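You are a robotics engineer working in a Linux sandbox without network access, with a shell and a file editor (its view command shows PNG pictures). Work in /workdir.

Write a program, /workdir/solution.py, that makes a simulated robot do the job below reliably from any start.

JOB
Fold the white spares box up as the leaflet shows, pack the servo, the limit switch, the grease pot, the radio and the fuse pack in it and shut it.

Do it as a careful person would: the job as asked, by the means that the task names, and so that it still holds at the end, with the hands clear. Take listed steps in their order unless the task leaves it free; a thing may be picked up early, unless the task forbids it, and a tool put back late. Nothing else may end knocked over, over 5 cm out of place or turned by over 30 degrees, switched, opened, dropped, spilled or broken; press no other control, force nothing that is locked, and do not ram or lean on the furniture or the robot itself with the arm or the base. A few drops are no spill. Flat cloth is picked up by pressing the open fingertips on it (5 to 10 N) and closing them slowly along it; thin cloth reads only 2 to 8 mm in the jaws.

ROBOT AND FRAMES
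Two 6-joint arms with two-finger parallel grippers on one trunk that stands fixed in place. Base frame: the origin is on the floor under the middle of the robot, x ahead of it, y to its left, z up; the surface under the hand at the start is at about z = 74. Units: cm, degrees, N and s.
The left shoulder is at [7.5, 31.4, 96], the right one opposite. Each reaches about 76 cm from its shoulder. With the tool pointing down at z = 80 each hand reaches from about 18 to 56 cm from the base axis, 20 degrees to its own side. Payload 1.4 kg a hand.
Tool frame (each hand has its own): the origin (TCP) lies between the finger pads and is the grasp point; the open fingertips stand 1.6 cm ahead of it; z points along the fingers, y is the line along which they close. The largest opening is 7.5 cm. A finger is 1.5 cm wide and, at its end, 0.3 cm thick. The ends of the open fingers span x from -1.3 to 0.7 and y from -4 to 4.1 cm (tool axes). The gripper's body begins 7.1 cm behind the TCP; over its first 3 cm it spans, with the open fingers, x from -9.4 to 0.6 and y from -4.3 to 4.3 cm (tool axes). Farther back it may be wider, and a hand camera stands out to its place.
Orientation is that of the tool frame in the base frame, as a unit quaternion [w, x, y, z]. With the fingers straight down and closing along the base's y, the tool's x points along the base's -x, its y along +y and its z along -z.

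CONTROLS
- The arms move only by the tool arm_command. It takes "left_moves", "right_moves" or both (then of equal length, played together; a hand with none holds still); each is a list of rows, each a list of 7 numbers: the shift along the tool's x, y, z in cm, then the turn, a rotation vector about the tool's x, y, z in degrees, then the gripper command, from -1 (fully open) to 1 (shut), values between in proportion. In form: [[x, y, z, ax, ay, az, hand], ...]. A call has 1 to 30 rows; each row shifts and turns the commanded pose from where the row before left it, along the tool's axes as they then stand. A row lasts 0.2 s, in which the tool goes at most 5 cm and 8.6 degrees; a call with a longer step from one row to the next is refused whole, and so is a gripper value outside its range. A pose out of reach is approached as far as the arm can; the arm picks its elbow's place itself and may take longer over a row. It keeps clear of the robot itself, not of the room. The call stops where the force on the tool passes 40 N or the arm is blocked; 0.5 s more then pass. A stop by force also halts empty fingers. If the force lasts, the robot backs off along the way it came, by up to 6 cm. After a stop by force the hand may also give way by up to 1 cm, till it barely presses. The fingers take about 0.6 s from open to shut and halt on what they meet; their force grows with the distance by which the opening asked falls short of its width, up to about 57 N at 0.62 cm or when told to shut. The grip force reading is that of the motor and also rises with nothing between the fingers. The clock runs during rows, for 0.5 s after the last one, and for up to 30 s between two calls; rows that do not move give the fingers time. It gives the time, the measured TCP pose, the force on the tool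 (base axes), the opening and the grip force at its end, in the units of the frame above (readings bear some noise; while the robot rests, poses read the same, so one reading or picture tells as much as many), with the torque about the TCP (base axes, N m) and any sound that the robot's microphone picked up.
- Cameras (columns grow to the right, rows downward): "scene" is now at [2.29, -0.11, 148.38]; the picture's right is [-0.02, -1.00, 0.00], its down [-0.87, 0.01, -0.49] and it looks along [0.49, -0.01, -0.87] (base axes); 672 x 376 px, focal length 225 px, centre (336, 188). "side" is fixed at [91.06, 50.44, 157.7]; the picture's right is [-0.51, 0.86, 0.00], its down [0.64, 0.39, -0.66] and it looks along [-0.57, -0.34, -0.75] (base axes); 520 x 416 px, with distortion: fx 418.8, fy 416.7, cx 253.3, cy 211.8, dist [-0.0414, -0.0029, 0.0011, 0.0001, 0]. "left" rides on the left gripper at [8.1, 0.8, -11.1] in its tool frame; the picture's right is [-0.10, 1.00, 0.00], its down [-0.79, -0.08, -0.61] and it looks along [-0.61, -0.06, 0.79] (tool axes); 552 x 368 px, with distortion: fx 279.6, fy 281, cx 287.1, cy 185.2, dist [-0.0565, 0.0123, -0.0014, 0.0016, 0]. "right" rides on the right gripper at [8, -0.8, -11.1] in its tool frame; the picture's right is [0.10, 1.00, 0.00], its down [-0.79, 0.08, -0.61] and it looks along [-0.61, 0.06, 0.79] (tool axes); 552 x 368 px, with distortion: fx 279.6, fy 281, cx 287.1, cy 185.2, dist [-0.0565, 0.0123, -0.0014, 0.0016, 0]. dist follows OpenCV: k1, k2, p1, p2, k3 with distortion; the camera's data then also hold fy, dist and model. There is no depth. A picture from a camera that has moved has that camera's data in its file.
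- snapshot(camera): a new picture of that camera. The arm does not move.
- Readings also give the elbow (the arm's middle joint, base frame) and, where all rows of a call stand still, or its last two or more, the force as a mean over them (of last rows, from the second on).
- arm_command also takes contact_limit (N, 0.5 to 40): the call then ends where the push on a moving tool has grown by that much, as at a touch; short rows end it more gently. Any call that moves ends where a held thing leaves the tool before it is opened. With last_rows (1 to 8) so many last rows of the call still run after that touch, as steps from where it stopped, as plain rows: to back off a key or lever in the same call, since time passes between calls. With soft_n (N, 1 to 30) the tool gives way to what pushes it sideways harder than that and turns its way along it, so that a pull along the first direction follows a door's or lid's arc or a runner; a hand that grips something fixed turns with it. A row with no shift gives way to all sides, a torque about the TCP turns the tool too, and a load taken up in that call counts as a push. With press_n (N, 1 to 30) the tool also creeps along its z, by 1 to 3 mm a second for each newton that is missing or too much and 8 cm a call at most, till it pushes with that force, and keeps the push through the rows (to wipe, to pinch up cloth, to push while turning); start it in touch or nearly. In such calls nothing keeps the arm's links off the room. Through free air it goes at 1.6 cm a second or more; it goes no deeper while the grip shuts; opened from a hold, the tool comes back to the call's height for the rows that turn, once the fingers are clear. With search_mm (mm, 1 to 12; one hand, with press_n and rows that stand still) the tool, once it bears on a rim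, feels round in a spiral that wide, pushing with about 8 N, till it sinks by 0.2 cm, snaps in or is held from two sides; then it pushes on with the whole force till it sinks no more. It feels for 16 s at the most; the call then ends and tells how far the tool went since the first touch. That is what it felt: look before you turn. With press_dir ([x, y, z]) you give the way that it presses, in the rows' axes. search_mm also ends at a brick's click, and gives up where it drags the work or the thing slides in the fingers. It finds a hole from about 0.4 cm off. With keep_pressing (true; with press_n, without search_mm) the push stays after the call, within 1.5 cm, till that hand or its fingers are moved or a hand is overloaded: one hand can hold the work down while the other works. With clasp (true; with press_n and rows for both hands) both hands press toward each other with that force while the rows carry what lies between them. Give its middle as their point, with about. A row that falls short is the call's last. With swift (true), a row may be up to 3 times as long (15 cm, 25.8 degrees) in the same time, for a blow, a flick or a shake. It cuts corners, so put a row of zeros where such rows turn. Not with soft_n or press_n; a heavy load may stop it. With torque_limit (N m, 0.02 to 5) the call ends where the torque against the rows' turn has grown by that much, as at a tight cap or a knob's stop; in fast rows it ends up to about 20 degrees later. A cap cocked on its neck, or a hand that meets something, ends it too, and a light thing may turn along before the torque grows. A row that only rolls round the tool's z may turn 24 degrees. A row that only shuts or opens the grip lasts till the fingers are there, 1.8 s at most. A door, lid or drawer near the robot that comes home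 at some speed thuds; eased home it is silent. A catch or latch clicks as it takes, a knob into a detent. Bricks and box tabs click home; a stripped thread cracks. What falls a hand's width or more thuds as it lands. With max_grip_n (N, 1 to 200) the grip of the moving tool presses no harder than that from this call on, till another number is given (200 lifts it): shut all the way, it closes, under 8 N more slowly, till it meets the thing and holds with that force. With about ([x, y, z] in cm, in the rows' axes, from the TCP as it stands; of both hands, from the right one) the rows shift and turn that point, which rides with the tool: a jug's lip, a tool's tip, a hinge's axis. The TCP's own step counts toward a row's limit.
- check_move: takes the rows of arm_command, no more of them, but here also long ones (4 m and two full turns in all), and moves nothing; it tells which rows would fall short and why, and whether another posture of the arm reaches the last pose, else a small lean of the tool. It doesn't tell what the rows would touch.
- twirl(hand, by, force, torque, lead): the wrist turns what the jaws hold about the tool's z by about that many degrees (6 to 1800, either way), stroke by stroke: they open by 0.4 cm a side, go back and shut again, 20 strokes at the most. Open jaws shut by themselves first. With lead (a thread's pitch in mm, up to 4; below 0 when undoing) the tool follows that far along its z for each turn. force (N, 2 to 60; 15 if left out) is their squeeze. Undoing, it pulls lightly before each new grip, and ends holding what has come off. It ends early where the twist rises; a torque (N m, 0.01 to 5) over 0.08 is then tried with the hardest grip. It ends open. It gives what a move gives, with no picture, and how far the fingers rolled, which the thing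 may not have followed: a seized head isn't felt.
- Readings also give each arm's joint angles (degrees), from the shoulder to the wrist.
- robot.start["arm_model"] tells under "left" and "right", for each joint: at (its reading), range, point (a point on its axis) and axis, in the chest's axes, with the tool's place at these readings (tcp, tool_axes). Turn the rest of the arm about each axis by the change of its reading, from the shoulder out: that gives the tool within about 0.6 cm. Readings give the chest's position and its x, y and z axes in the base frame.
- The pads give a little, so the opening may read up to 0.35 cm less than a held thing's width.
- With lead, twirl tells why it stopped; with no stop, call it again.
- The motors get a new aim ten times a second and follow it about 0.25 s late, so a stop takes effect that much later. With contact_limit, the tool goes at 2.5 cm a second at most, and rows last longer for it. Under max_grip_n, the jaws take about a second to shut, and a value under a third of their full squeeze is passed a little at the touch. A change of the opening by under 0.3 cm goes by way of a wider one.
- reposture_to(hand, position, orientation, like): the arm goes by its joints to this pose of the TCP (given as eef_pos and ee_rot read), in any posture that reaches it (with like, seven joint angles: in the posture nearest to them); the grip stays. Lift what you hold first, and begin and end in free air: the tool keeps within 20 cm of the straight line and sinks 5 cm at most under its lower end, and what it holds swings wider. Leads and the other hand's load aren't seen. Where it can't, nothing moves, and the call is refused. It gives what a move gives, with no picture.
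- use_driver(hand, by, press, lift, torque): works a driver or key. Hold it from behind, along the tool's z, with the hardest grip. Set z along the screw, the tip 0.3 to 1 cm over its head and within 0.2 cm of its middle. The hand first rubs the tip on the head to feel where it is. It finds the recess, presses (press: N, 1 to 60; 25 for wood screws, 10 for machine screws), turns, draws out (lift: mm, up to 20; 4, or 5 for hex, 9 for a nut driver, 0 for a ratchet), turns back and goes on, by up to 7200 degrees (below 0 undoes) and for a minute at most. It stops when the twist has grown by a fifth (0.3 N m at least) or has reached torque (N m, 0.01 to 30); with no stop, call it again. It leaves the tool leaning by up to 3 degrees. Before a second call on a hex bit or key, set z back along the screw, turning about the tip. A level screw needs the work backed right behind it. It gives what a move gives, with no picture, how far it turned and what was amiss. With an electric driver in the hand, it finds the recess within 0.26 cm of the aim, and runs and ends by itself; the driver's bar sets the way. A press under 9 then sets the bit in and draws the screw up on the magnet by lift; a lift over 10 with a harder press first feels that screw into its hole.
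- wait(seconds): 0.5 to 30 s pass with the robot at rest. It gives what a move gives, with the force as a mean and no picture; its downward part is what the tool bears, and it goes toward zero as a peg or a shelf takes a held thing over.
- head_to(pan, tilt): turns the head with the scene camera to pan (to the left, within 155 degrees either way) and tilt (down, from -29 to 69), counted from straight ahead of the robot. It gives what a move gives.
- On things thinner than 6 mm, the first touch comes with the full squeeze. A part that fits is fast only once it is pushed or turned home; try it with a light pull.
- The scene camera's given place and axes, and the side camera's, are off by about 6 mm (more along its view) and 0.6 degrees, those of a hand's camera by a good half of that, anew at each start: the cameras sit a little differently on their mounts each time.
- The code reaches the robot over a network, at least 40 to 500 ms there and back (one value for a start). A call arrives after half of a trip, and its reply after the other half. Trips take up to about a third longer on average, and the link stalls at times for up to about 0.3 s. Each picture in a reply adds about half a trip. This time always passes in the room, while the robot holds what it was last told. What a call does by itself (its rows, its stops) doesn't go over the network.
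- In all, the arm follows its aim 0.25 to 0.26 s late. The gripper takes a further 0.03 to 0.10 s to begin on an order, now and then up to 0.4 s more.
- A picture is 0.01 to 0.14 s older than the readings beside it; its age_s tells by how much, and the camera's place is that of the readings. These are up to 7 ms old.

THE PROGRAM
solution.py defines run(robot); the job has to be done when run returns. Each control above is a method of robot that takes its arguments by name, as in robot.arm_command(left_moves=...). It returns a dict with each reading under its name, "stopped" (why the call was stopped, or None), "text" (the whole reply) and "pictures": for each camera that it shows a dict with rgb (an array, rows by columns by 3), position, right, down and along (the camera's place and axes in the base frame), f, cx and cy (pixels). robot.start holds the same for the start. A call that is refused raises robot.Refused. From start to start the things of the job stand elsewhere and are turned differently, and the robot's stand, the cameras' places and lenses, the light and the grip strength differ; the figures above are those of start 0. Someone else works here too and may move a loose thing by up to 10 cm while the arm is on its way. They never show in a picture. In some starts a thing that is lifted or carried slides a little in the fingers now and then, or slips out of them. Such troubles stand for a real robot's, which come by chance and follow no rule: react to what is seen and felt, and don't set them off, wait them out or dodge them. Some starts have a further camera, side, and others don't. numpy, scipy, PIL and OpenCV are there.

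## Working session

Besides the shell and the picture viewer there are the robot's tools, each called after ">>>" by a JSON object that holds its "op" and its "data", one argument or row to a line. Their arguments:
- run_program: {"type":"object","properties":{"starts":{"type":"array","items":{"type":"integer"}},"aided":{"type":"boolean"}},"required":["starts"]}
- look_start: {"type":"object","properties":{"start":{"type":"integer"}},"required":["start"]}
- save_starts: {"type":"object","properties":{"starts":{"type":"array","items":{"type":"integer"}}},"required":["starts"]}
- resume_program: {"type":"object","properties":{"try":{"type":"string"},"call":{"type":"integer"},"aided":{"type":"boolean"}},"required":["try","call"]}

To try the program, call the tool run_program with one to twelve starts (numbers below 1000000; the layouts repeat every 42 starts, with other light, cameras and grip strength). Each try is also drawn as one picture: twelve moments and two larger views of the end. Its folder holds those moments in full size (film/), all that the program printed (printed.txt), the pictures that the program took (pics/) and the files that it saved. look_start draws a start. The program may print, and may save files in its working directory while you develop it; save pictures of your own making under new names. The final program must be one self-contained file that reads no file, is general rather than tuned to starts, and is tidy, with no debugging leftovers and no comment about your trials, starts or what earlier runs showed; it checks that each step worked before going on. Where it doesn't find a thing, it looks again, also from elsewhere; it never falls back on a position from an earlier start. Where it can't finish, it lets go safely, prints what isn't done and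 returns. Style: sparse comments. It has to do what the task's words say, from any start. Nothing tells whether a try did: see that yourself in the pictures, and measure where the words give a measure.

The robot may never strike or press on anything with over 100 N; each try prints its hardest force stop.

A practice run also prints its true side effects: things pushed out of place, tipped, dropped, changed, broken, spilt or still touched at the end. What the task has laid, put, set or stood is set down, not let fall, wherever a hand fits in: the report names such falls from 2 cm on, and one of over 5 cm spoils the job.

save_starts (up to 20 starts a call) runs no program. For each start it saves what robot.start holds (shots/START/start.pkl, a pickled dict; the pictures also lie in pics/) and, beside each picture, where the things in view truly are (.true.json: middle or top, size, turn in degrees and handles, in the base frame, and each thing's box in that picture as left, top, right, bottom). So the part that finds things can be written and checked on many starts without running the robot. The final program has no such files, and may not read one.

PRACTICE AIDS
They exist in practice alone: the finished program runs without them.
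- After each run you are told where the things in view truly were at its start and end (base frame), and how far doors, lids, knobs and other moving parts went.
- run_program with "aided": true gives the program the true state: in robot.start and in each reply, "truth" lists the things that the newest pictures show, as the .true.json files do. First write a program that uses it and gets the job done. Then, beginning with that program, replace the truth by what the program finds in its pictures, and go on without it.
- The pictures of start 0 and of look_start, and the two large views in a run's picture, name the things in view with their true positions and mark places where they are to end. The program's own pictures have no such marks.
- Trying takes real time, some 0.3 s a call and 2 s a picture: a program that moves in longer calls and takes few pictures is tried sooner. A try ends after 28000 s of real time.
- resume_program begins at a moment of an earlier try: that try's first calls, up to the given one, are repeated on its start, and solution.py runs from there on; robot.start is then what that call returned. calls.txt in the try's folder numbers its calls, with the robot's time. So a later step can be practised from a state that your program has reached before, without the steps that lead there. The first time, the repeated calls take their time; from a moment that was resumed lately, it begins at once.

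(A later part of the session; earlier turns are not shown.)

```bash
cd /workdir; cat src/motion.py src/bench.py
```

```text
TIP = vec(0.2, 0, 1.52)
OPEN = 7.5
STIFFNESS = vec(470, 620, 450, 60, 24, 21)  # of the joints, in N cm a degree


def hand_pieces(width):
    """The corners of the hand's convex pieces in the tool frame: two fingers, body, camera and wrist."""
    w = width / 2
    finger = [(0.6, w, 1.6), (-0.3, w + 0.3, 1.6), (0.6, w + 1, -1.4), (-3.2, w + 0.6, -1.4), (-8.5, w + 1.6, -5.5),
              (0.6, w + 1.6, -5.5), (0.6, w, -7), (-8.5, w, -7)]
    halves = [[(-9.4, 5.2, -7.1), (0.6, 5.2, -7.1), (-9.4, 5.2, -10), (0.6, 5.2, -10), (-8, 3, -14), (-0.8, 3, -14)],
              [(0.6, 1.5, -12), (6, 2.6, -9), (10.3, 2.6, -10), (9, 2.6, -14)],
              [(-8, 3, -14), (-0.8, 3, -14), (-8, 4, -27), (-0.8, 4, -27)]]
    mirror = vec(1, -1, 1)
    return [np.array(finger), finger * mirror] + [np.r_[half, half * mirror] for half in halves]


def hand_points(width):
    return np.concatenate(hand_pieces(width))


@functools.lru_cache(None)
def hand_cloud(width):
    """Points all over the hand, and which of them belong to the fingers."""
    clouds = []
    for corners in hand_pieces(width):
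        P = np.concatenate([np.linspace(a, b, int(np.linalg.norm(b - a)) + 2) for a, b in itertools.combinations(corners, 2)])
        P = np.r_[corners, P]
        clouds.append(np.r_[corners, P[np.unique(np.floor(P / 2), axis=0, return_index=True)[1]]])
    cloud = np.concatenate(clouds)
    return cloud, np.arange(len(cloud)) < len(clouds[0]) + len(clouds[1])


def spread(poses, points):
    """The points carried by each of an array of poses."""
    return points @ np.swapaxes(poses[..., :3, :3], -1, -2) + poses[..., None, :3, 3]


def hand_pose(frame, tip, side, roll=0.0, pitch=0.0, twist=0.0, at=TIP):
    """A tool pose in some frame: the jaws close along its x and the camera is toward side times its y.

    roll leans the hand's body toward -x and pitch leans it toward the camera; twist turns it all about the upright.
    """
    R = rot((0, 0, twist)) @ rot((0, -roll, 0)) @ rot((-side * pitch, 0, 0)) @ rot((0, 0, 90 * side)) @ rot((180, 0, 0))
    return frame @ pose(R, np.asarray(tip, float) - R @ at)


def reading(reply, hand):
    w, x, y, z = reply[hand + '_ee_rot']
    return pose(Rotation.from_quat([x, y, z, w]).as_matrix(), reply[hand + '_eef_pos'])


class Arm:
    """One arm. goal and now are true poses; aim and read are what the robot takes them for."""

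    def __init__(self, hand, start):
        self.hand = hand
        self.side = 1 if hand == 'left' else -1
        self.chain = Chain(start['arm_model'][hand], pose(np.array(start['chest axes']).T, start['chest position']))
        self.offsets = np.zeros(6)
        self.mount_error = np.eye(4)
        self.update(start)
        self.start_afresh()
        self.opening = OPEN
        self.busy = False

    def update(self, reply):
        self.read = reading(reply, self.hand)
        self.joints = reply[self.hand + '_joint angles']
        self.q = np.array(self.joints)[self.chain.used]
        self.width = reply[self.hand + '_width']
        self.squeeze = reply[self.hand + '_gripper_force']
        self.force = np.array(reply[self.hand + '_wrist_force'])

    def start_afresh(self):
        self.aim, self.goal, self.trim, self.load = self.read, self.now, np.zeros(3), np.zeros(2)
        self.unsure = True

    def correction(self, q, offsets):
        return self.chain.forward(q + offsets) @ inv(self.chain.forward(q))

    @property
    def now(self):
        return self.correction(self.q, self.offsets) @ self.read

    def command(self):
        """The aim that brings the hand to its goal while the two fingertips bear down with their load."""
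        q = self.chain.inverse(self.goal)[0]
        _, points, axes = self.chain.frames(q)
        tips = apply(self.goal, TIP + np.outer((-1, 1), (0, self.opening / 2, 0)))
        torque = sum((np.cross(tip - points, (0, 0, load)) * axes).sum(1) for tip, load in zip(tips, self.load))
        return shift(*self.trim) @ self.correction(q, -self.offsets - torque / STIFFNESS) @ self.goal

    def rows(self, track):
        rows = []
        for self.goal, self.opening, self.load in track:
            step = inv(self.aim) @ self.command()
            move, turn = step[:3, 3], unrot(step[:3, :3])
            move = move * min(1, 4.95 / (np.linalg.norm(move) + 1e-9))
            turn = turn * min(1, 8.55 / (np.linalg.norm(turn) + 1e-9))
            self.aim = self.aim @ pose(rot(turn), move)
            rows.append([float(x) for x in (*move, *turn, np.clip(1 - 2 * self.opening / OPEN, -1, 1))])
        return rows

    def balls(self):
        """Balls (x, y, z, radius) that fill the arm from shoulder to wrist."""
        joints = self.chain.frames(self.q + self.offsets)[1][1:5]
        return [(*p, 4.5) for a, b in zip(joints, joints[1:]) for p in np.linspace(a, b, 12)]

    def room(self, poses, width=OPEN):
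        """For each pose, the degrees left to the nearest limit; below 0 where the robot's own body is in the way."""
        q, room = self.chain.inverse(poses)
        room = np.minimum(room, self.chain.hi[3] - q[..., 3] + self.offsets[3])
        P = spread(poses, hand_points(width))
        trunk = np.maximum(P[..., 0] - 16.5, P[..., 2] - 93).min(-1)
        shoulder = (np.linalg.norm(P[..., :2] - self.chain.points[0, :2], axis=-1) - 11).min(-1)
        return np.minimum(room, 4 * np.minimum(trunk, shoulder))


class Rig:
    """Both arms and the cameras."""

    def __init__(self, robot):
        self.robot = robot
        self.arms = [Arm(h, robot.start) for h in HANDS]
        self.scene_error = np.eye(4)
        self.heard = ''

    def other(self, arm):
        return self.arms[self.arms[0] is arm]

    def take(self, reply):
        for arm in self.arms:
            arm.update(reply)
        self.heard += reply.get('heard') or ''
        return reply

    def play(self, tracks, carrying=False, **options):
        """Runs lists of (true pose, opening, load), one entry a row. Returns why it ended early, or None."""
        n = max(len(t) for t in tracks.values())
        tracks = {arm: t + [t[-1]] * (n - len(t)) for arm, t in tracks.items()}
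        first, repeats = 0, 2
        while first < n:
            moves = {arm.hand + '_moves': arm.rows(track[first:first + 30]) for arm, track in tracks.items()}
            reply = self.take(self.robot.arm_command(**moves, **options))
            trouble = reply['stopped']
            for arm in self.arms:
                short = [line for line in reply['text'].split('\n') if line.startswith(arm.hand + ' hand')]
                if reply['stopped'] or short and (np.array(apart(arm.aim, arm.read)) > (2, 5)).any():
                    arm.start_afresh()
                    trouble = trouble or short[0]
                arm.unsure |= bool(short)
            lost = re.search(r'row (\d+).*held thing left', trouble or '')
            if trouble and (carrying or not lost):
                return trouble
            repeats -= bool(lost)
            first += int(lost.group(1)) - (repeats >= 0) if lost else 30
        return None

    def track(self, arm, goals, speed, width=None, rest=0, load=None):
        """Rows through the goals at speed cm a second, the opening going evenly to each (pose, opening)."""
        rows, A, w = [], arm.goal, arm.opening if width is None else width
        for goal in goals:
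            B, w1 = goal if isinstance(goal, tuple) else (goal, w)
            cm, degrees = apart(A, B)
            n = max(1, int(np.ceil(max(5 * cm / speed, degrees / min(7.5, speed)) - 0.05)))
            rows += [(blend(A, B, i / n), w + (w1 - w) * i / n) for i in range(1, n + 1)]
            A, w = B, w1
        rows += [(A, w)] * rest
        loads = np.linspace(arm.load, arm.load if load is None else load, len(rows) + 1)[1:]
        return [(*row, share) for row, share in zip(rows, loads)]

    def go(self, arm, *goals, speed=10.0, width=None, rest=0, load=None, **options):
        return self.play({arm: self.track(arm, goals, speed, width, rest, load)}, **options)

    def jaws(self, arm, width, rest=3, **options):
        return self.go(arm, width=width, rest=rest, **options)

    def settle(self, arm, within=0.12):
        """Trims the aim till the hand stands where it was sent."""
        gain, last = 0.9, np.zeros(3)
        for _ in range(3):
            miss = apply(arm.goal, TIP) - apply(arm.now, TIP)
            if np.abs(miss).max() < within:
                break
            gain, last = gain * (0.45 if miss @ last < -0.4 * last @ last else 1), miss
            arm.trim = np.clip(arm.trim + gain * miss, -1.2, 1.2)
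            self.go(arm, rest=1)

    def press(self, arm, load, gap=0.0):
        """Lowers the hand by the gap that is left, and makes its two fingertips bear down with these forces."""
        stopped = gap and self.go(arm, shift(0, 0, -gap - 0.15) @ arm.goal, speed=2.5)
        deeper = 0.02 * (sum(load) - max(arm.load.sum(), arm.force[2]))
        stopped = stopped or self.go(arm, shift(0, 0, -deeper) @ arm.goal, load=np.array(load, float), rest=3)
        for _ in range(3):
            if stopped or abs(self.sinking(arm)) < 0.14:
                break
            stopped = self.go(arm, shift(0, 0, -self.sinking(arm)) @ arm.goal, speed=2.5)
        return stopped

    def sinking(self, arm):
        """How much deeper a hand has to go to bear down with its load."""
        return float(np.clip((arm.load.sum() - arm.force[2]) / 22, -0.3, 0.3))

    def route(self, arm, goal, height, width):
        """Rows up to where all of the hand is above height, over by the joints, and down to the goal."""
        def raised(T, extra=0.0):
            lift = max(0, TABLE + height + extra - apply(T, hand_points(OPEN))[:, 2].min())
            T = shift(0, 0, lift) @ T
            inward = unit(np.r_[arm.chain.points[0, :2] - T[:2, 3], 0])
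            for back in np.arange(0, 12, 0.5):
                if arm.chain.inverse(shift(*back * inward) @ T)[1] > 2.5:
                    break
            return shift(*back * inward) @ T

        for extra in (0, 2, 4, 7):
            A, B = raised(arm.goal, extra), raised(goal, extra)
            qa, qb = arm.chain.inverse(np.array([A, B]))[0]
            n = int(np.ceil(max(apart(A, B)[0] / 1.5, np.abs(qb - qa).max() / 3, 1)))
            way = [arm.chain.forward(qa + (qb - qa) * i / n) for i in range(1, n + 1)]
            if min(apply(T, hand_points(OPEN))[:, 2].min() for T in way) > TABLE + height - 1:
                break
        kept = [A]
        for T, after in zip(way, way[1:]):
            cm, degrees = apart(kept[-1], after)
            if cm > 4.2 or degrees > 7.5:
                kept.append(T)
        rows = self.track(arm, [A], 14)
        n = int(np.ceil(apart(B, goal)[0] / 2.2)) + 1
        way = kept[1:] + [blend(B, goal, 1 - (1 - i / n) ** 1.6) for i in range(n + 1)]
        return rows + [(T, arm.opening if width is None else width, np.zeros(2)) for T in way]

    def pin_aim(self, arm, goal=None):
        """Rows are steps from the commanded pose; after a stop this makes that pose known again, here or at a near goal."""
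        arm.start_afresh()
        if goal is not None:
            arm.goal = goal
            arm.aim = arm.command()
        x, y, z, w = map(float, Rotation.from_matrix(arm.aim[:3, :3]).as_quat())
        try:
            self.take(self.robot.reposture_to(hand=arm.hand, position=arm.aim[:3, 3].tolist(), orientation=[w, x, y, z],
                                              like=list(arm.joints)))
            arm.unsure = False
        except self.robot.Refused as e:
            print('REFUSED', e)
            arm.start_afresh()

    def travel(self, goals, height, width=None):
        """Takes each arm to its goal over everything that is lower than height."""
        for _ in range(3):
            for arm in goals:
                arm.trim = np.zeros(3)
                if arm.unsure:
                    self.pin_aim(arm)
            self.play({arm: self.route(arm, goal, height, width) for arm, goal in goals.items()})
            for arm, goal in goals.items():
                if arm.unsure and (np.array(apart(arm.now, goal)) < (5, 12)).all():
                    self.pin_aim(arm, goal)
            goals = {arm: goal for arm, goal in goals.items() if (np.array(apart(arm.now, goal)) > (1.8, 5)).any()}
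            if not goals:
                return
            for arm in goals:
                arm.start_afresh()
        raise Trouble('a hand did not get where it was sent')

    def picture(self, arm=None):
        """A picture from an arm's camera or else from the head's, with its pose corrected."""
        name = arm.hand if arm else 'scene'
        picture = Picture(self.robot.snapshot(camera=name)['pictures'][name])
        if arm:
            picture.T = arm.correction(arm.q, arm.offsets) @ picture.given @ arm.mount_error
        else:
            picture.T = picture.given @ self.scene_error
        picture.balls = [ball for other in self.arms if other is not arm for ball in other.balls()]
        return picture


class Bench(Rig):
    """The robot together with what it knows of the box."""

    def __init__(self, robot):
        super().__init__(robot)
        self.B = None
        self.angles = {name: 0.0 for name in HINGES}
        self.edge = 0.0

    def rest_pose(self, arm):
        return hand_pose(np.eye(4), (25, 48 * arm.side, TABLE + 23), arm.side, twist=115 * arm.side)

    def height(self):
        """A height over the table that clears the box and the parts."""
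        return max(4.0, 2 + footprint(self.angles)[:, 2].max())

    def parked(self, arm):
        return apart(arm.goal, self.rest_pose(arm))[0] < 3

    def park(self, *arms):
        goals = {arm: self.rest_pose(arm) for arm in arms or self.arms if not self.parked(arm) or arm.unsure}
        if goals:
            self.travel(goals, max(16, self.height()), OPEN)

    def find_blank(self):
        for pan, tilt in ((0, 57), (15, 50), (-15, 64)):
            self.take(self.robot.head_to(pan=pan, tilt=tilt))
            view = View(self.picture(), (0.6, 0.6))
            fit = max((Fit([view], B, {}, slide=3, reaches=(5, 3, 2)) for B in blank_guesses(view.picture)),
                      key=lambda f: f.merit)
            if fit.share() > 0.6:
                return fit.B
        raise Trouble('the flat box was not found')

    def sight_from_hands(self, B):
        """Looks at the blank from many postures of both arms, and at the fingertips in the same pictures."""
        sightings, tips = [], []
        for arm in self.arms:
            pictures = []
            for goal in survey_poses(arm, B, 7):
                self.travel({arm: goal}, 5)
                pictures.append(self.picture(arm))
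                seen = sight_blank(pictures[-1], B)
                if seen:
                    sightings.append((arm, arm.q, pictures[-1].given, *seen))
            mount = inv(arm.read) @ pictures[-1].given
            pixels = sight_tips(pictures, mount, arm.width)
            if pixels is not None:
                tips.append((arm, pictures[0], mount, arm.width, pixels))
            self.park(arm)
        return sightings, tips

    def survey(self):
        """Finds the blank and calibrates both arms and the head's camera on it."""
        self.park()
        B = self.find_blank()
        for _ in range(3):
            sightings, tips = self.sight_from_hands(B)
            before, B = B, self.find_blank()
            if apart(before, B)[0] < 1 and all(sum(s[0] is arm for s in sightings) >= 4 for arm in self.arms):
                break
        else:
            raise Trouble('the hand cameras did not make out the blank')
        self.B = calibrate(self.arms, sightings, tips, B)
        view = View(self.picture(), (0.7, 0.7))
        self.scene_error = inv(view.picture.given) @ Fit([view], self.B, {}, slide=0.01, reaches=(7, 5, 3, 2)).cameras[0]
        view.picture.T = view.picture.given @ self.scene_error
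        self.edge = table_edge(view.picture, self.B)

    def interpret(self, views, changed, slide):
        """Lays the box on the views: first its pose, by the panels that haven't moved, then the hinges that have."""
        moved = {n for name in changed for n in family(name)}
        among = [n for n in NAMES if n not in moved]
        angles = dict(self.angles)
        guesses = [self.B] + slid_poses(views if slide < 3 else views[-1:], self.B, angles, slide, 3 * slide + 2, among)
        if slide >= 3:
            guesses += [slid_poses(views, B, angles, 1.2, 4, among)[0] for B in guesses[1:]]
        fit = max((Fit(views, B, angles, slide=1.5, reaches=(6, 3), among=among) for B in guesses), key=lambda f: f.merit)
        doubts = {n: 8 if n in changed else 2.5 for n in angles if n in changed or angles[n] > 2}
        options = likely_angles(views, fit.B, angles, changed) if changed else [angles]
        return max((Fit(views, fit.B, a, doubts, slide=0.5, reaches=(5, 3, 3)) for a in options), key=lambda f: f.worth(changed))

    def make_out(self, views, changed, slide):
        fit = self.interpret(views, changed, slide)
        if fit.share() < 0.7:
            fit = max(fit, self.interpret(views, changed, 7), key=lambda f: f.merit - 5 * apart(f.B, self.B)[0])
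        return fit

    def look(self, *arms, changed=None, slide=1.5):
        """Updates the box's pose and angles. changed gives the range in which each moved hinge may now stand."""
        changed = changed or {}
        views = [View(self.picture(arm), (0.25, 0.12)) for arm in arms] + [View(self.picture(), (0.12, 0.2))]
        self.seen(views, changed, slide)
        fit = self.make_out(views, changed, slide)
        idle = [arm for arm in self.arms if not arm.busy and not self.parked(arm)]
        if idle and (fit.share() < 0.6 or any(fit.share(family(name), 12) < 0.68 for name in changed)):
            self.park(*idle)
            views[-1] = View(self.picture(), (0.12, 0.2))
            self.seen(views, changed, slide)
            fit = self.make_out(views, changed, slide)
        if fit.share() < 0.42:
            raise Trouble('the box was not made out')
        self.B, self.angles = planar(*fit.B[:2, 3], yaw_of(fit.B), TABLE), fit.angles
        return fit
```

```bash
cd /workdir; cat src/items.py src/lid.py; cat exp/h.py exp/full.py; cat fm.py t2.py plansim.py
```

```text
HOLD = np.array([(-6.9, -6.9), (6.9, 7.4)])  # the part of the floor that the wings and the flap leave free


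def picking_ways(name, P, square=True):
    """Grips on a part that lies at P in the box frame. Square ones are fit for carrying it."""
    ways = []
    for twist, pitch in itertools.product(range(0, 360, 15), (-15, 0, 12, 24, 33, 41, 45, 50)):
        across = abs(sin(twist)) > 0.7 or name == 'grease pot'
        skew = 0 if name == 'grease pot' else abs(wrap(twist, 90))
        if square and (skew or pitch > 41) or name == 'radio' and abs(sin(twist)) < 0.4:
            continue
        grip = hand_pose(np.eye(4), (0, 0, 1.05 + 0.4 * (pitch > 45)), 1, 0, pitch, twist, at=vec(0.1, 0, 0.9 + 0.7 * (pitch > 45)))
        span = PARTS[name][2][int(across)]
        cost = abs(pitch) / 12 + skew / 8 + 2 * (across == (name == 'limit switch'))
        ways.append(Way(cost, [shift(0, 0, 3.5) @ P @ grip, P @ grip], OPEN if skew else min(span + 2.2, OPEN), [name],
                        grip=grip, span=span, kind=(pitch, across)))
    return ways


def packing_ways(name, pick, packed, angles, end):
    """Places on the floor for a part in this grip. The pot goes in the middle, the others in the corners at that end."""
    ways, width = [], round(pick.span + 0.6, 1)
    cloud, finger = hand_cloud(width)
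    middle = shift(0, 0.4 + 0.9 * end, 0)
    for yaw in range(0, 360, 30 if name == 'grease pot' else 90):
        turned = planar(0, 0, yaw, CARD)
        rim = apply(turned, outline(name))
        low, high = HOLD - (rim[:, :2].min(0), rim[:, :2].max(0))
        grid = np.array(list(itertools.product(*np.linspace(low, high, 21).T)))
        places = np.array([shift(u, v, 0) @ turned for u, v in grid])
        gap = gap_to(packed, spread(places, np.r_[outline(name), outline(name) / 2, apply(pick.grip, cloud[finger])]))
        if name == 'grease pot':
            cost = 1.5 * np.linalg.norm(grid - middle[:2, 3], axis=1)
        else:
            cost = 1.5 * (high[0] - np.abs(grid[:, 0]) + np.abs(grid[:, 1] - (high if end > 0 else low)[1]))
        cost += 8 * np.maximum(0.7 - gap, 0)
        tried = (Way(pick.cost + cost[i], [places[i] @ pick.grip, shift(0, 0, 7.5) @ places[i] @ pick.grip], width,
                     only=pick.arm, margin=0.3, pick=pick, place=places[i]) for i in np.argsort(cost)[:120] if gap[i] > 0.15)
        ways += itertools.islice((way for way in tried if way.clear(angles)), 2)
    return ways


def stowed(name, P):
    """Whether a part at this pose of the box frame lies inside, out of the way of the wings and the flap."""
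    body = apply(P, outline(name) * (*np.divide(PARTS[name][0][:2], PARTS[name][2]), 1))
    return (np.abs(body[:, :2] - (0, 0.5)) < (7.9, 8.2)).all()


class Packer(Folder):
    def __init__(self, robot):
        super().__init__(robot)
        self.packed = {}

    def overviews(self):
        """Pictures of the table, from the head and then from the hands."""
        self.park()
        yield self.picture()
        for k, arm in itertools.product(range(4), self.arms):
            x, y = (self.B[:2, 3], (40, 30 * arm.side), (55, 20 * arm.side), (50, 50 * arm.side))[k]
            heading = bearing(y - arm.chain.points[0, 1], x - arm.chain.points[0, 0])
            goal = hand_pose(np.eye(4), (x, y, TABLE + 18), 1, 0, 30, heading + 90)
            if arm.room(goal[None])[0] > 3:
                self.travel({arm: goal}, 12, OPEN)
                yield self.picture(arm)
                self.park(arm)

    def spot(self, name, wrong=()):
        """Searches the table and the box for a part, but not at the wrong places."""
        areas = [(apply(self.B, middle), reach) for middle, reach in (((0, 0, 0), 60), ((0, 0, CARD), 12), ((0, 22, CARD), 14))]
        for picture in self.overviews():
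            merit, P = max((sight_part(picture, name, *area, 0.3, wrong) for area in areas), key=lambda found: found[0])
            if merit > 0.52:
                return P
        raise Trouble(f'the {name} was not found')

    def close_look(self, arm, name, P):
        merit, P = sight_part(self.picture(arm), name, P[:3, 3], 12, 0.15)
        return P if merit > 0.55 else None

    def picks(self, name, square=True):
        """The grips on a part that are in reach, the best of each kind for each arm."""
        ways = [w for w in picking_ways(name, inv(self.B) @ self.loose[name], square) if w.clearance(self.angles) > 0.5]
        table = self.costs(ways, self.B[None], 3 if square else 0.5)[0]
        found = {}
        for j, k in zip(*np.unravel_index(np.argsort(table, None), table.shape)):
            if np.isfinite(table[j, k]) and (k, ways[j].kind) not in found:
                found[k, ways[j].kind] = Way(**{**vars(ways[j]), 'arm': self.arms[k], 'cost': table[j, k]})
        return list(found.values())

    def grasp(self, name, pick):
        """Looks at the part from just above it and shuts the jaws on it. Tells whether they hold it."""
        arm, P = pick.arm, self.loose.pop(name)
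        self.hover(arm, shift(0, 0, 3.5) @ P @ pick.grip, pick.width)
        seen = self.close_look(arm, name, P)
        if seen is None:
            return False
        turn = 0 if name == 'grease pot' else wrap(yaw_of(seen) - yaw_of(P), 180)
        self.loose[name] = seen = planar(*seen[:2, 3], yaw_of(P) + turn, P[2, 3])
        if apart(seen, P)[0] > 1.5 or abs(turn) > 12:
            return False
        self.go(arm, shift(0, 0, 2.2) @ seen @ pick.grip, speed=5)
        self.settle(arm, 0.2)
        if not self.go(arm, seen @ pick.grip, speed=4):
            self.settle(arm, 0.2)
            self.jaws(arm, 0, rest=6, max_grip_n=30)
            if arm.width > 1.4:
                return True
        self.let_go(arm, pick.width)
        return False

    def free_move(self, arm, name):
        """A short move for a held part, to a free place within easy reach."""
        P, rim = self.loose[name], apply(self.B, footprint(self.angles))

        def fitness(move):
            path = spread(np.array([shift(*s * move) @ P for s in (0.25, 0.5, 0.75, 1)]), outline(name))
            free = min(self.part_gap(path, [name]).min(), np.linalg.norm(path[:, ::2, None] - rim, axis=-1).min(),
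                       path[..., 0].min() - self.edge, path[..., 1].min() - self.bounds[0][1] + 5)
            free = min(free, Way(0, [inv(self.B) @ shift(*move) @ arm.goal], OPEN).clearance(self.angles))
            radius = np.linalg.norm((P[:3, 3] + move - arm.chain.points[0])[:2])
            return 20 * min(free, 1) + 2 * min(free, 4) + min(arm.room((shift(*move) @ arm.goal)[None])[0], 3) - abs(radius - 42)

        return max((r * vec(cos(a), sin(a), 0) for r in (2, 4, 8, 12) for a in range(0, 360, 20)), key=fitness)

    def draw_nearer(self, name):
        """Shifts a part that no square grip reaches."""
        picks = self.picks(name, False)
        if not picks:
            raise Trouble(f'the {name} is out of reach')
        arm = picks[0].arm
        if self.grasp(name, picks[0]):
            move, start = self.free_move(arm, name), arm.goal
            self.go(arm, *[shift(*(s * move + (0, 0, up))) @ start for s, up in ((0.15, 0.8), (1, 0.8), (1, 0))], speed=5, rest=2)
            self.let_go(arm, min(arm.width + 2, OPEN), 3.5)
            self.note_part(name, self.close_look(arm, name, shift(*move) @ self.loose[name]))
            self.look(arm)

    def note_part(self, name, P):
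        """Counts a part that was seen at P as packed or loose."""
        self.loose.pop(name, None)
        if P is not None and stowed(name, inv(self.B) @ P):
            self.packed[name] = inv(self.B) @ P
        elif P is not None:
            self.loose[name] = P

    def lower_in(self, way):
        """Lowers a held part to its place on the floor. Tells whether it got there."""
        arm, goal = way.arm, self.B @ way.poses[0]
        self.go(arm, shift(0, 0, 5.8) @ goal, speed=6)
        self.settle(arm, 0.2)
        for above in (2.8, 1.2, -0.1):
            if self.go(arm, shift(0, 0, above) @ goal, speed=4) or arm.width < 1.4:
                return False
            if arm.force[2] > 12:
                return (arm.now - goal)[2, 3] < 1.3
            if above > 2:
                self.settle(arm, 0.15)
        return True

    def take_stock(self, picture, reach):
        """Updates where the packed parts lie. Returns those that the picture shows."""
        sightings = {name: sight_part(picture, name, (self.B @ P)[:3, 3], reach, 0.2) for name, P in self.packed.items()}
        seen = {name: inv(self.B) @ P for name, (merit, P) in sightings.items() if merit > 0.8}
        self.packed.update(seen)
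        return seen

    def stow(self, name, way):
        """Carries the held part into the box and sets it down."""
        arm = way.arm
        del self.loose[name]
        arm.busy = True
        for _ in range(4):
            self.travel({arm: self.B @ way.poses[1]}, self.height() + 0.6)
            if arm.width < 1.4:
                break
            self.take_stock(self.look(arm).views[0].picture, 8)
            better = self.best(self.places_for(name, way.pick)) or way
            if apart(better.place, way.place)[0] > 0.8 or apart(better.place, way.place)[1] > 1:
                way = better
                self.travel({arm: self.B @ way.poses[1]}, self.height() + 0.6)
            if self.lower_in(way):
                break
        if arm.width > 1.4:
            self.jaws(arm, arm.width + 1.0, rest=3)
        self.go(arm, shift(0, 0, 7) @ arm.goal, speed=6)
        self.jaws(arm, OPEN, rest=2, max_grip_n=200)
        self.look(arm)
        self.note_part(name, self.close_look(arm, name, self.B @ way.place))
        arm.busy = False

    def places_for(self, name, pick):
        end = -1 if pick.arm is self.front_arm() else 1
        if name != 'grease pot' and sum(end * T[1, 3] > 2.5 for T in self.packed.values()) > 1:
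            end = -end
        return packing_ways(name, pick, self.packed, self.angles, end)

    def packing_way(self, name):
        """The best way to pick a part up and put it in, or None."""
        ways = [way for pick in self.picks(name) for way in self.places_for(name, pick)]
        goal = self.better_place([ways])[1] if ways and not self.best(ways) else None
        if goal is not None:
            self.slide_box(goal)
        return self.best(ways)

    def pack(self, name):
        wrong = []
        for _ in range(8):
            if name not in self.loose:
                self.note_part(name, self.spot(name, wrong))
            if name in self.packed:
                return
            before, way = self.loose[name], self.packing_way(name)
            if not way:
                self.draw_nearer(name)
            elif self.grasp(name, way.pick):
                self.stow(name, way)
            elif name not in self.loose:
                wrong.append(before[:2, 3])
            if name in self.packed:
                return
        raise Trouble(f'the {name} could not be packed')


def lid_pose(back, lid):
    return panel_poses({'back': back, 'lid': lid})[NAMES.index('lid')]


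def behind(poses, width, v):
    """Whether a hand stays on the lid's side of v, which leaves the other hand room at the front wall."""
    return spread(np.array(poses), hand_points(width))[..., 1].min() > v


def hoisting_ways(arm, angles):
    """The hand takes a wing, leaning back, and turns with the lid and the back wall as it raises them."""
    ways, start = [], lid_pose(angles['back'], angles['lid'])
    for (c, s), v, side, lean, most in itertools.product(SIDES.items(), (21, 24, 27), (1, -1), (0, 15, 28, 38), (48, 56)):
        tilt = about_crease(hinge_frame('wing' + c), angles['wing' + c] - 90)
        grip = tilt @ hand_pose(np.eye(4), (s * 8.2, v, 2.3), side, 0, lean * side)
        poses = [start @ grip] + [lid_pose(a, 0) @ grip for a in np.linspace(0, most, 5)[1:]] + [shift(0, 0, 3) @ start @ grip]
        if behind(poses, 3.0, 2):
            ways.append(Way((56 - most) / 3, poses, 3.0, ['wing' + c], only=arm, fixed=[0, -1], most=most, grip=grip))
    return ways


def fingertip_path(angles, slopes, leans, reaches):
    """The lid's poses at these slopes, and the (x, z) from the back crease of a fingertip that pushes it."""
    backs = np.interp(slopes, (slopes[0], max(98, slopes[0] + 25)), (angles['back'], 90))
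    lids = np.array([lid_pose(b, a - b) for a, b in zip(slopes, backs)])
    along = np.radians(np.maximum(slopes, 90 - leans))
    out, off = np.c_[np.cos(along), np.sin(along)], np.c_[np.sin(along), -np.cos(along)]
    ends = spread(lids, vec(0, 31.35, 0)[None])[:, 0, 1:] - (9.15, 0)
    return lids, ends - reaches[:, None] * out + np.interp(slopes + leans, (90, 120, 190), (0.6, 0.3, 0.15))[:, None] * off


def pushing_way(cost, arm, poses, widths, slopes, lids):
    """A way along these poses, begun from behind the lid, if no more than a fingertip touches the lid."""
    for T, width, lid, slope in zip(poses, widths, lids, slopes):
        cloud, finger = hand_cloud(round(width, 1))
        Q = apply(inv(lid) @ T, cloud)
        if slope < 120 and (np.maximum(-Q[:, 2], Q[:, 1] - 31.4) < np.where(finger, -0.7, 1)).any():
            return []
    entry = shift(0, 3.5, 0) @ poses[0]
    return [Way(cost, [shift(0, 0, 6) @ entry, entry, *poses], 0.0, NAMES, only=arm, fixed=[0, 1], slopes=slopes, widths=widths)]


def raising_ways(arm, angles):
    """Shut jaws go under the lid's end and follow it up, till the back wall stands."""
    start = angles['back'] + angles['lid'] - 2
    slopes = np.linspace(start, 104, int((104 - start) / 6) + 2)
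    ways = []
    for lean in (40, 27, 15):
        lids, tips = fingertip_path(angles, slopes, np.full(len(slopes), lean), np.interp(slopes, (start + 10, 120), (2.2, 6)))
        for twist, side, u in itertools.product((-90, -45, 0, 45), (1, -1), (-3, 0, 3)):
            poses = [pose(rot((-lean, 0, 0)), (u, x + 9.15, z)) @ hand_pose(np.eye(4), (0, 0, 0), side, twist=twist) for x, z in tips]
            ways += pushing_way(abs(u) / 3 + (40 - lean) / 20, arm, poses, 0 * slopes, slopes, lids) if behind(poses, 0.0, 2) else []
    return ways


def closing_ways(arm, angles):
    """One fingertip follows the lid over and slides toward its hinge; the other one opens out to stand behind the back wall."""
    start, H = angles['back'] + angles['lid'] - 2, hinge_frame('back')
    slopes = np.r_[np.linspace(start, 158, int((158 - start) / 6) + 2), 164, 170, 178]
    ways = []
    for first in (40, 27, 15):
        leans = np.interp(slopes, (80, 125), (first, 33))
        lids, tips = fingertip_path(angles, slopes, leans, np.interp(slopes, (50, 90, 118, 158), (2.2, 4.5, 12, 11.3)))
        others = tips + np.interp(slopes, (90, 118), (0.01, 6.9))[:, None] * np.c_[cos(leans), -sin(leans)]
        others[slopes >= 158] = 0.3, 3.7
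        for y, side, pitch in itertools.product((-3, 0, 3), (1, -1), (-12, 0, 12, 24)):
            poses, widths = zip(*[jaw_pose(H, a, b, y, side, pitch) for a, b in zip(tips, others)])
< truncated lines 293-336 >
... 2], speed=5) or apart(arm.now, arm.goal)[0] > 2.2:
                return False
        return True

    def back_off(self, way, slope):
        """Lets the lid come back to about this slope, and takes the hand away behind it."""
        arm, poses = way.arm, self.B @ way.poses[2:]
        reached = np.argmin([apart(T, arm.goal)[0] for T in poses])
        first = min(np.searchsorted(way.slopes, slope), reached)
        self.go(arm, *list(zip(poses, way.widths))[first:reached + 1][::-1], speed=7)
        self.go(arm, self.B @ shift(0, 5, 0) @ inv(self.B) @ arm.goal)

    def raise_back(self, way):
        self.push(way, 104)
        self.take(self.robot.wait(seconds=8))
        self.back_off(way, 36)
        self.angles['back'] = 60

    def tuck_flap(self, push, guide):
        """Brings the lid over and its flap in behind the front wall, and presses it home."""
        back, front, poses = push.arm, guide.arm, self.B @ guide.poses
        self.hover(front, poses[0], 0.0)
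        self.go(front, poses[1], speed=6)
        self.settle(front, 0.2)
        self.go(front, poses[2], speed=3)
        self.settle(front)
        if not self.push(push, 158):
            self.back_off(push, 80)
            self.go(front, poses[1], poses[0], speed=8)
            return
        self.settle(back, 0.2)
        self.go(front, poses[1], poses[0], poses[3], speed=8)
        self.settle(front, 0.2)
        self.go(front, poses[4], poses[5], speed=3)
        for arm in (front, back, front):
            self.settle(arm, 0.2)
        down = list(zip(self.B @ push.poses[-3:], push.widths[-3:]))
        self.play({back: self.track(back, down[:2], 3), front: self.track(front, [poses[6]], 2.5)})
        self.go(back, down[2], speed=3)
        self.go(front, *poses[7:10], speed=7)
        self.go(front, poses[10], speed=3)
        self.press(front, (2.5, 2.5))
        self.take(self.robot.wait(seconds=10))
        self.go(back, self.B @ shift(0, 2.5, 6) @ inv(self.B) @ back.goal)
        self.lift_off(front, 6)
        self.go(front, self.B @ shift(0, -7, 2) @ inv(self.B) @ front.goal)


import pickle, json, time, os
np.set_printoptions(precision=2, suppress=True, linewidth=200)
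SHORT={'lid flap':'flap','back wall':'back','front wall':'front','inner wall':'inner','wall top':'top','left side':'side-','right side':'side+','left back ear':'back ear-','right back ear':'back ear+','left front ear':'front ear-','right front ear':'front ear+','left lid wing':'wing-','right lid wing':'wing+','lid':'lid'}
_log=open('log.txt','w')
_t0=time.time()
def print(*a):
    _log.write(' '.join(str(x) for x in a).replace('np.float64','')+'\n'); _log.flush()
class Spy:
    def __init__(s,robot): s._r=robot; s.start=robot.start; s.Refused=robot.Refused; s.calls=0; s.T={}; s.last=robot.start; s.eat(robot.start)
    def eat(s,r):
        s.last=r; s.fresh=set(); s.time=r.get('time',getattr(s,'__dict__').get('time',0))
        for t in r.get('truth') or []:
            n=t['name']
            if n=='white spares box': s.T['box']=(t['centre'],t['yaw'],t['tilt']); s.fresh.add('box')
            elif n.startswith('white spares box ') and 'now' in t: s.T[SHORT[n[17:]]]=t['now']; s.fresh.add(SHORT[n[17:]])
            else: s.T[n]=t
        if 'top' in s.T and 'inner' in s.T:
            s.T['roll']=s.T['top']+s.T['inner']
            if {'top','inner'}&s.fresh: s.fresh.add('roll')
    def __getattr__(s,n):
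        f=getattr(s._r,n)
        def call(**k):
            r=f(**k); s.calls+=1; s.eat(r)
            if n=='arm_command':
                short=[l for l in r['text'].split('\n') if l.startswith(('left hand','right hand'))]
                odd=[l for l in r['text'].split('\n') if 'sound' in l.lower() or 'click' in l.lower() or 'thud' in l.lower() or 'heard' in l.lower()]
                if odd: print('   ♪',s.calls,odd)
                if r['stopped'] or short: print('   !!',s.calls,str(r['stopped'])[:110],short and short[0][:200])
            return r
        return call
def _note(self,arm):
    return ','.join(f"{self.robot.T.get(n,-99):.0f}" for n in self.watch)+f"/{arm.squeeze:.0f}/{arm.width:.2f}/{arm.force[2]:.0f}"
Bench.note=_note; Bench.watch=()
def tv(j,*names): return ','.join(f"{j.robot.T.get(n,-99):.0f}"+('' if n in j.robot.fresh else '?') for n in names or j.watch)
def report(j,tag='',fit=None):
    T=j.robot.T; s=f"[{j.robot.calls} {time.time()-_t0:.0f}r] {tag} B=({j.B[0,3]:.1f},{j.B[1,3]:.1f},{yaw_of(j.B):.1f})"
    if 'box' in T: s+=f" true({T['box'][0][0]},{T['box'][0][1]},{T['box'][1]:.0f}"+(f" z{T['box'][0][2]} tilt{T['box'][2]})" if T['box'][2] else ')')
    s+=' '+' '.join(f"{n}={a:.0f}/{tv(j,n)}" for n,a in j.angles.items() if abs(a)>2 or abs(T.get(n,0))>2)
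    print(s+(f' share {fit.share():.2f}' if fit else ''))
def save(j,tag,quiet=False):
    d={k:v for k,v in j.__dict__.items() if k not in('robot','arms')}
    pickle.dump((d,[{**a.__dict__,'chain':a.chain.__dict__} for a in j.arms],j.robot.T),open(f'ck_{tag}.pkl','wb')); quiet or print('checkpoint',tag,'call',j.robot.calls)
def restore(cls,robot,path,calls=0):
    d,arms,T=pickle.load(open('/workdir/'+path,'rb')); j=cls.__new__(cls); j.heard=''; j.__dict__.update(d); j.robot=Spy(robot); j.robot.calls=calls; j.arms=[]
    for a in arms: x=Arm.__new__(Arm); x.load=np.zeros(2); x.unsure=True; x.__dict__.update(a); x.chain=Chain.__new__(Chain); x.chain.__dict__.update(a['chain']); j.arms.append(x)
    j.robot.T={**T,**j.robot.T}; return j
def snap(j,*cams):
    for c in cams: j.robot.snapshot(camera=c)
ITEMS=['servo','limit switch','grease pot','radio','fuse pack']
def cheat(j):
    j.loose={n:planar(*j.robot.T[n]['centre'][:2],j.robot.T[n]['yaw'],TABLE) for n in ITEMS if n in j.robot.T}; j.claim_space()
    for a in j.arms: a.busy=False
def _seen(j,views,changed,slide):
    pickle.dump(dict(views=[(v.picture.__dict__,v.doubt) for v in views],B=j.B,angles=j.angles,changed=changed,slide=slide,T=dict(j.robot.T),fresh=set(j.robot.fresh)),open(f'look_{j.robot.calls:03d}.pkl','wb'))
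Bench.seen=_seen
class Stop(Exception): pass
def check(j,tag,fit):
    report(j,tag,fit); T=j.robot.T
    bad=[n for n,a in j.angles.items() if n in j.robot.fresh and abs(a-T[n])>9]
    if bad or fit.share()<0.5: raise Stop(str(bad))
def guarded(f):
    def run(robot):
        try: f(robot)
        except (Stop,Trouble) as e: print('STOP',type(e).__name__,e)
    return run

def sync(j):
    """after a resume: take the state from the truth"""
    for a in j.arms:
        a.update(j.robot.last); d=apart(a.aim,a.read); print('aim-read',a.hand,np.array(d))
        if d[0]>1.5 or d[1]>3: a.start_afresh()
    fresh=set()
    for c in ('scene','left','right'): j.robot.snapshot(camera=c); fresh|=j.robot.fresh
    T=j.robot.T; j.angles={n:float(T.get(n,0)) if n in fresh else j.angles.get(n,0.0) for n in HINGES}
    j.B=planar(T['box'][0][0]-0.9,T['box'][0][1],T['box'][1],TABLE)
    j.look(slide=2.5)
_look=Bench.look
def _look2(j,*a,**k):
    f=_look(j,*a,**k); report(j,'look '+' '.join(x.hand for x in a)+' '+','.join(k.get('changed') or ()),f); return f
Bench.look=_look2

KNOWN=('time','left_','right_','chest','head pan','left joints','right joints')
def sounds(j): return [l for l in j.robot.last['text'].split('\n') if not l.startswith(KNOWN)]
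import sys
_trace=open('trace.txt','w')
_take=Rig.take
def _take2(j,reply):
    before=[a.read for a in j.arms]; widths=[a.width for a in j.arms]
    _take(j,reply)
    f=sys._getframe(1); names=[]
    while f and len(names)<2:
        if f.f_code.co_name not in ('play','go','jaws','<lambda>','run'): names.append(f.f_code.co_name)
        f=f.f_back
    s=f"{j.robot.calls} {'<'.join(names)[:22]:22s} {tv(j)}"
    for a,b,w in zip(j.arms,before,widths):
        if apart(a.read,b)[0]>0.02 or abs(a.width-w)>0.02 or abs(a.force[2])>7:
            F=getattr(j,'frame',None); F=(j.B if j.B is not None else np.eye(4))@(np.eye(4) if F is None else F)
            p=apply(inv(F)@a.now,TIP); e=p-apply(inv(F)@a.goal,TIP)
            s+=f" |{a.hand[0]} p{p[0]:.1f},{p[1]:.1f},{p[2]:.2f} e{e[0]:.1f},{e[1]:.1f},{e[2]:.1f} w{a.width:.2f} g{a.squeeze:.0f} F"+','.join(f'{x:.0f}' for x in a.force@F[:3,:3])
    _trace.write(s+(' STOP' if reply.get('stopped') else '')+' '+(reply.get('heard') or '')+'\n'); _trace.flush()
    return reply
Rig.take=_take2

def truly(j,n):
    t=j.robot.T.get(n)
    if not t: return ''
    p=apply(inv(j.B),t['centre']); return f"true {t['centre']} yaw {t['yaw']} tilt {t.get('tilt')} box({p[0]:.1f},{p[1]:.1f})"
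_close=Packer.close_look
def _close2(j,arm,name,P):
    m,Q=sight_part(j.picture(arm),name,P[:3,3],12,0.15)
    print(f"[{j.robot.calls}] close {arm.hand} {name} merit {m:.2f} ({Q[0,3]:.1f},{Q[1,3]:.1f},{yaw_of(Q):.0f}) exp ({P[0,3]:.1f},{P[1,3]:.1f},{yaw_of(P):.0f})",truly(j,name))
    return Q if m>0.55 else None
Packer.close_look=_close2
_eat=Spy.eat
def _eat2(s,r):
    old={n:(s.T[n][0] if n=='box' else s.T[n]['centre']) for n in ITEMS+['box'] if n in s.T}
    _eat(s,r)
    for n,p in old.items():
        q=s.T[n][0] if n=='box' else s.T[n]['centre']
        d=np.linalg.norm(np.subtract(p,q))
        if d>2.5 and s.__dict__.get('doing') not in (n,'slide'): print('   MOVED',s.calls,n,p,q)
Spy.eat=_eat2
def _wrap(name,f):
    g=getattr(Job,name)
    def h(j,*a,**k):
        f(j,*a,**k); return g(j,*a,**k)
    setattr(Job,name,h)
def _w(j,*names,frame=None,doing=None): j.watch=names; j.frame=frame; j.robot.doing=doing
def _sweep(j,way,most):
    n=way.touches[0]; _w(j,*((n,) if n!='roll' else ('top','inner')),frame=way.H)
    print(f'[{j.robot.calls}] sweep {n} {way.arm.hand} at {way.angle:.0f} side {way.side} pitch {way.pitch} top {way.top} spot {way.H[:2,3]}')
_wrap('sweep',_sweep)
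_wrap('slide_box',lambda j,g:(_w(j,doing='slide'),print(f'[{j.robot.calls}] slide to ({g[0,3]:.1f},{g[1,3]:.1f},{yaw_of(g):.0f})')))
_wrap('fold_ear',lambda j,n,w,h:(_w(j,n,'side'+n[-1]),print(f'[{j.robot.calls}] ear {n} {w.arm.hand}')))
_wrap('lift_front',lambda j,w:(_w(j,'front','top','inner','front ear+','front ear-',frame=hinge_frame('front')),print(f'[{j.robot.calls}] lift front')))
_wrap('tuck_roll',lambda j,w:(_w(j,'front','top','inner','front ear+','front ear-',frame=hinge_frame('front')),print(f'[{j.robot.calls}] tuck')))
_wrap('seat_top',lambda j,w:(_w(j,'front','top','inner'),print(f'[{j.robot.calls}] seat')))
_wrap('grasp',lambda j,n,p:(_w(j,doing=n),print(f'[{j.robot.calls}] grasp {n} {p.arm.hand} {p.kind}')))
for _n in ('hoist','raise_back','tuck_flap'):
    _wrap(_n,lambda j,*a,_n=_n:(_w(j,'top','back','lid','flap','wing+','wing-'),print(f'[{j.robot.calls}] {_n}')))
_look3=Bench.look
def _look4(j,*a,**k):
    f=_look3(j,*a,**k); save(j,str(j.robot.calls),True); return f
Bench.look=_look4
RESUME=None; UNTIL=8
def run(robot):
    global _t0
    if RESUME:
        j=restore(Job,robot,f'runs/{RESUME[0]}/ck_{RESUME[1]}.pkl',RESUME[1])
        for a in j.arms: a.update(j.robot.last)
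        globals().get('before',lambda j:None)(j)
    else: j=Job(Spy(robot)); j.stage=0
    try:
        for text,stage in j.stages()[j.stage:UNTIL]:
            stage(); j.stage+=1; print('==== DONE',j.stage,text,j.robot.calls,time.strftime('%H:%M'),'cpu',round(time.process_time())); save(j,str(j.robot.calls),True)
            if j.stage==1: report(j,'survey'); print('edge',j.edge,{n:(P[:2,3],truly(j,n)[:28]) for n,P in j.loose.items()})
    except (Trouble,robot.Refused) as e:
        print('STOP',e); snap(j,'scene','left','right')
        try: j.give_up()
        except Trouble as e: print('STOP2',e)
exec(open('/workdir/pl.py').read())
j=load('runs/064_start13/ck_packed.pkl',Job); j.loose={}; j.edge=0
Lf,R=j.arms
A={n:0.0 for n in HINGES}; A.update({'side+':72,'side-':72,'front ear+':82,'front ear-':82,'back ear+':88,'back ear-':88,'roll':20})
def fmap(title,*steps,angles=A,ys=(-6,0,6,12),margin=6,yaws=range(-48,25,6)):
    """for each y and yaw the largest x at which all steps can be done"""
    steps=[[w for w in s if w.clear(angles)] for s in steps]
    print(title,[len(s) for s in steps],' yaw',*[f'{a:3d}' for a in yaws])
    xs=np.arange(30,56,1)
    for y in ys:
        row=[]
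        for a in yaws:
            boxes=np.array([planar(x,y,a,TABLE) for x in xs])
            ok=np.isfinite(sum(j.costs(s,boxes,margin).min((1,2)) for s in steps))
            row.append(f'{xs[ok].max():3d}' if ok.any() else '  .')
        print(' '*len(title),f'   y={y:3d}  ',*row)
exec(open('/workdir/fm.py').read())
fmap('lift',lifting_ways(R,A)); fmap('tuck',tucking_ways(R)); fmap('hold',holding_ways(Lf,'front',(22,24.5)))
w=tucking_ways(R)
for k in (0,1,2,3,4,5,6):
    ws=[Way(0,[x.poses[k]],4.2,NAMES,only=R) for x in w]; fmap(f'tuck{k}',ws,ys=(0,))
exec(open('/workdir/pl.py').read())
import json,copy
base=load('runs/064_start13/ck_packed.pkl',Job)
def things(f):
    d=json.load(open(f)); return d if isinstance(d,list) else d['things']
for s in map(int,sys.argv[1:]):
    T={}
    for cam in ('scene','left','right','side'):
        f=f'/workdir/shots/{s}/pics/000_{cam}.true.json'
        if os.path.exists(f): T.update({t['name']:t for t in things(f)})
    j=copy.copy(base); b=T['white spares box']; j.B=planar(*b['centre'][:2],b['yaw'],TABLE); j.packed={}; j.angles={n:0.0 for n in HINGES}
    j.loose={n:planar(*T[n]['centre'][:2],T[n]['yaw'],TABLE) for n in PARTS if n in T}
    st=pickle.load(open(f'/workdir/shots/{s}/start.pkl','rb')); j.edge=table_edge(Picture(st['pictures']['scene']),j.B); j.edge={9:32,19:28,35:27,22:22}.get(s,j.edge); j.claim_space()
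    out=[f'{s} B({j.B[0,3]:.0f},{j.B[1,3]:.0f},{yaw_of(j.B):.0f}) e{j.edge:.0f}']; t0=time.time()
    def slide(goal): out.append(f'>({goal[0,3]:.0f},{goal[1,3]:.0f},{yaw_of(goal):.0f})'); j.B=goal
    j.slide_box=slide
    j.look=lambda *a,**k:None
    for n in 'hold_down release seat_top park take'.split(): setattr(j,n,lambda *a,**k:None)
    class Rb:
        def wait(s,**k): pass
    j.robot=Rb()
    def sweep(way,most):
        n=way.touches[0]; a=j.angles[n]; j.angles[n]=17 if a<8 else 55 if a<40 else min(0.62*most-7,80 if 'side' in n else 99); a<8 and out.append(n[0]+n[-1]+way.arm.hand[0])
    j.sweep=sweep
    def ear(n,w,h): j.angles[n]=0.62*EARS[n]-7; out.append(n[0]+'e'+n[-1]+w.arm.hand[0])
    j.fold_ear=ear
    j.lift_front=lambda w:j.angles.update(front=41,roll=64)
    def tuck(w): j.angles.update({'front':90,'roll':180,'side+':89,'side-':89,'front ear+':90,'front ear-':90}); out.append('tuck'); return True
    j.tuck_roll=tuck
    j.hoist=lambda w:(setattr(j,'nxt',11),out.append('hoist'),j.angles.update(back=11))
    j.raise_back=lambda w:(out.append('raise'),j.angles.update(back=40))
    try:
        j.fold_sides(); j.fold_ears(); j.fold_front(); j.fold_lid(); j.loose={}; j.fold_back()
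        j.choose(closing_ways(j.back_arm(),j.angles),guiding_ways(j.front_arm(),j.angles))
    except Trouble as e: out.append('TROUBLE '+str(e))
    print(' '.join(out),f'{time.time()-t0:.0f}s',flush=True)
```

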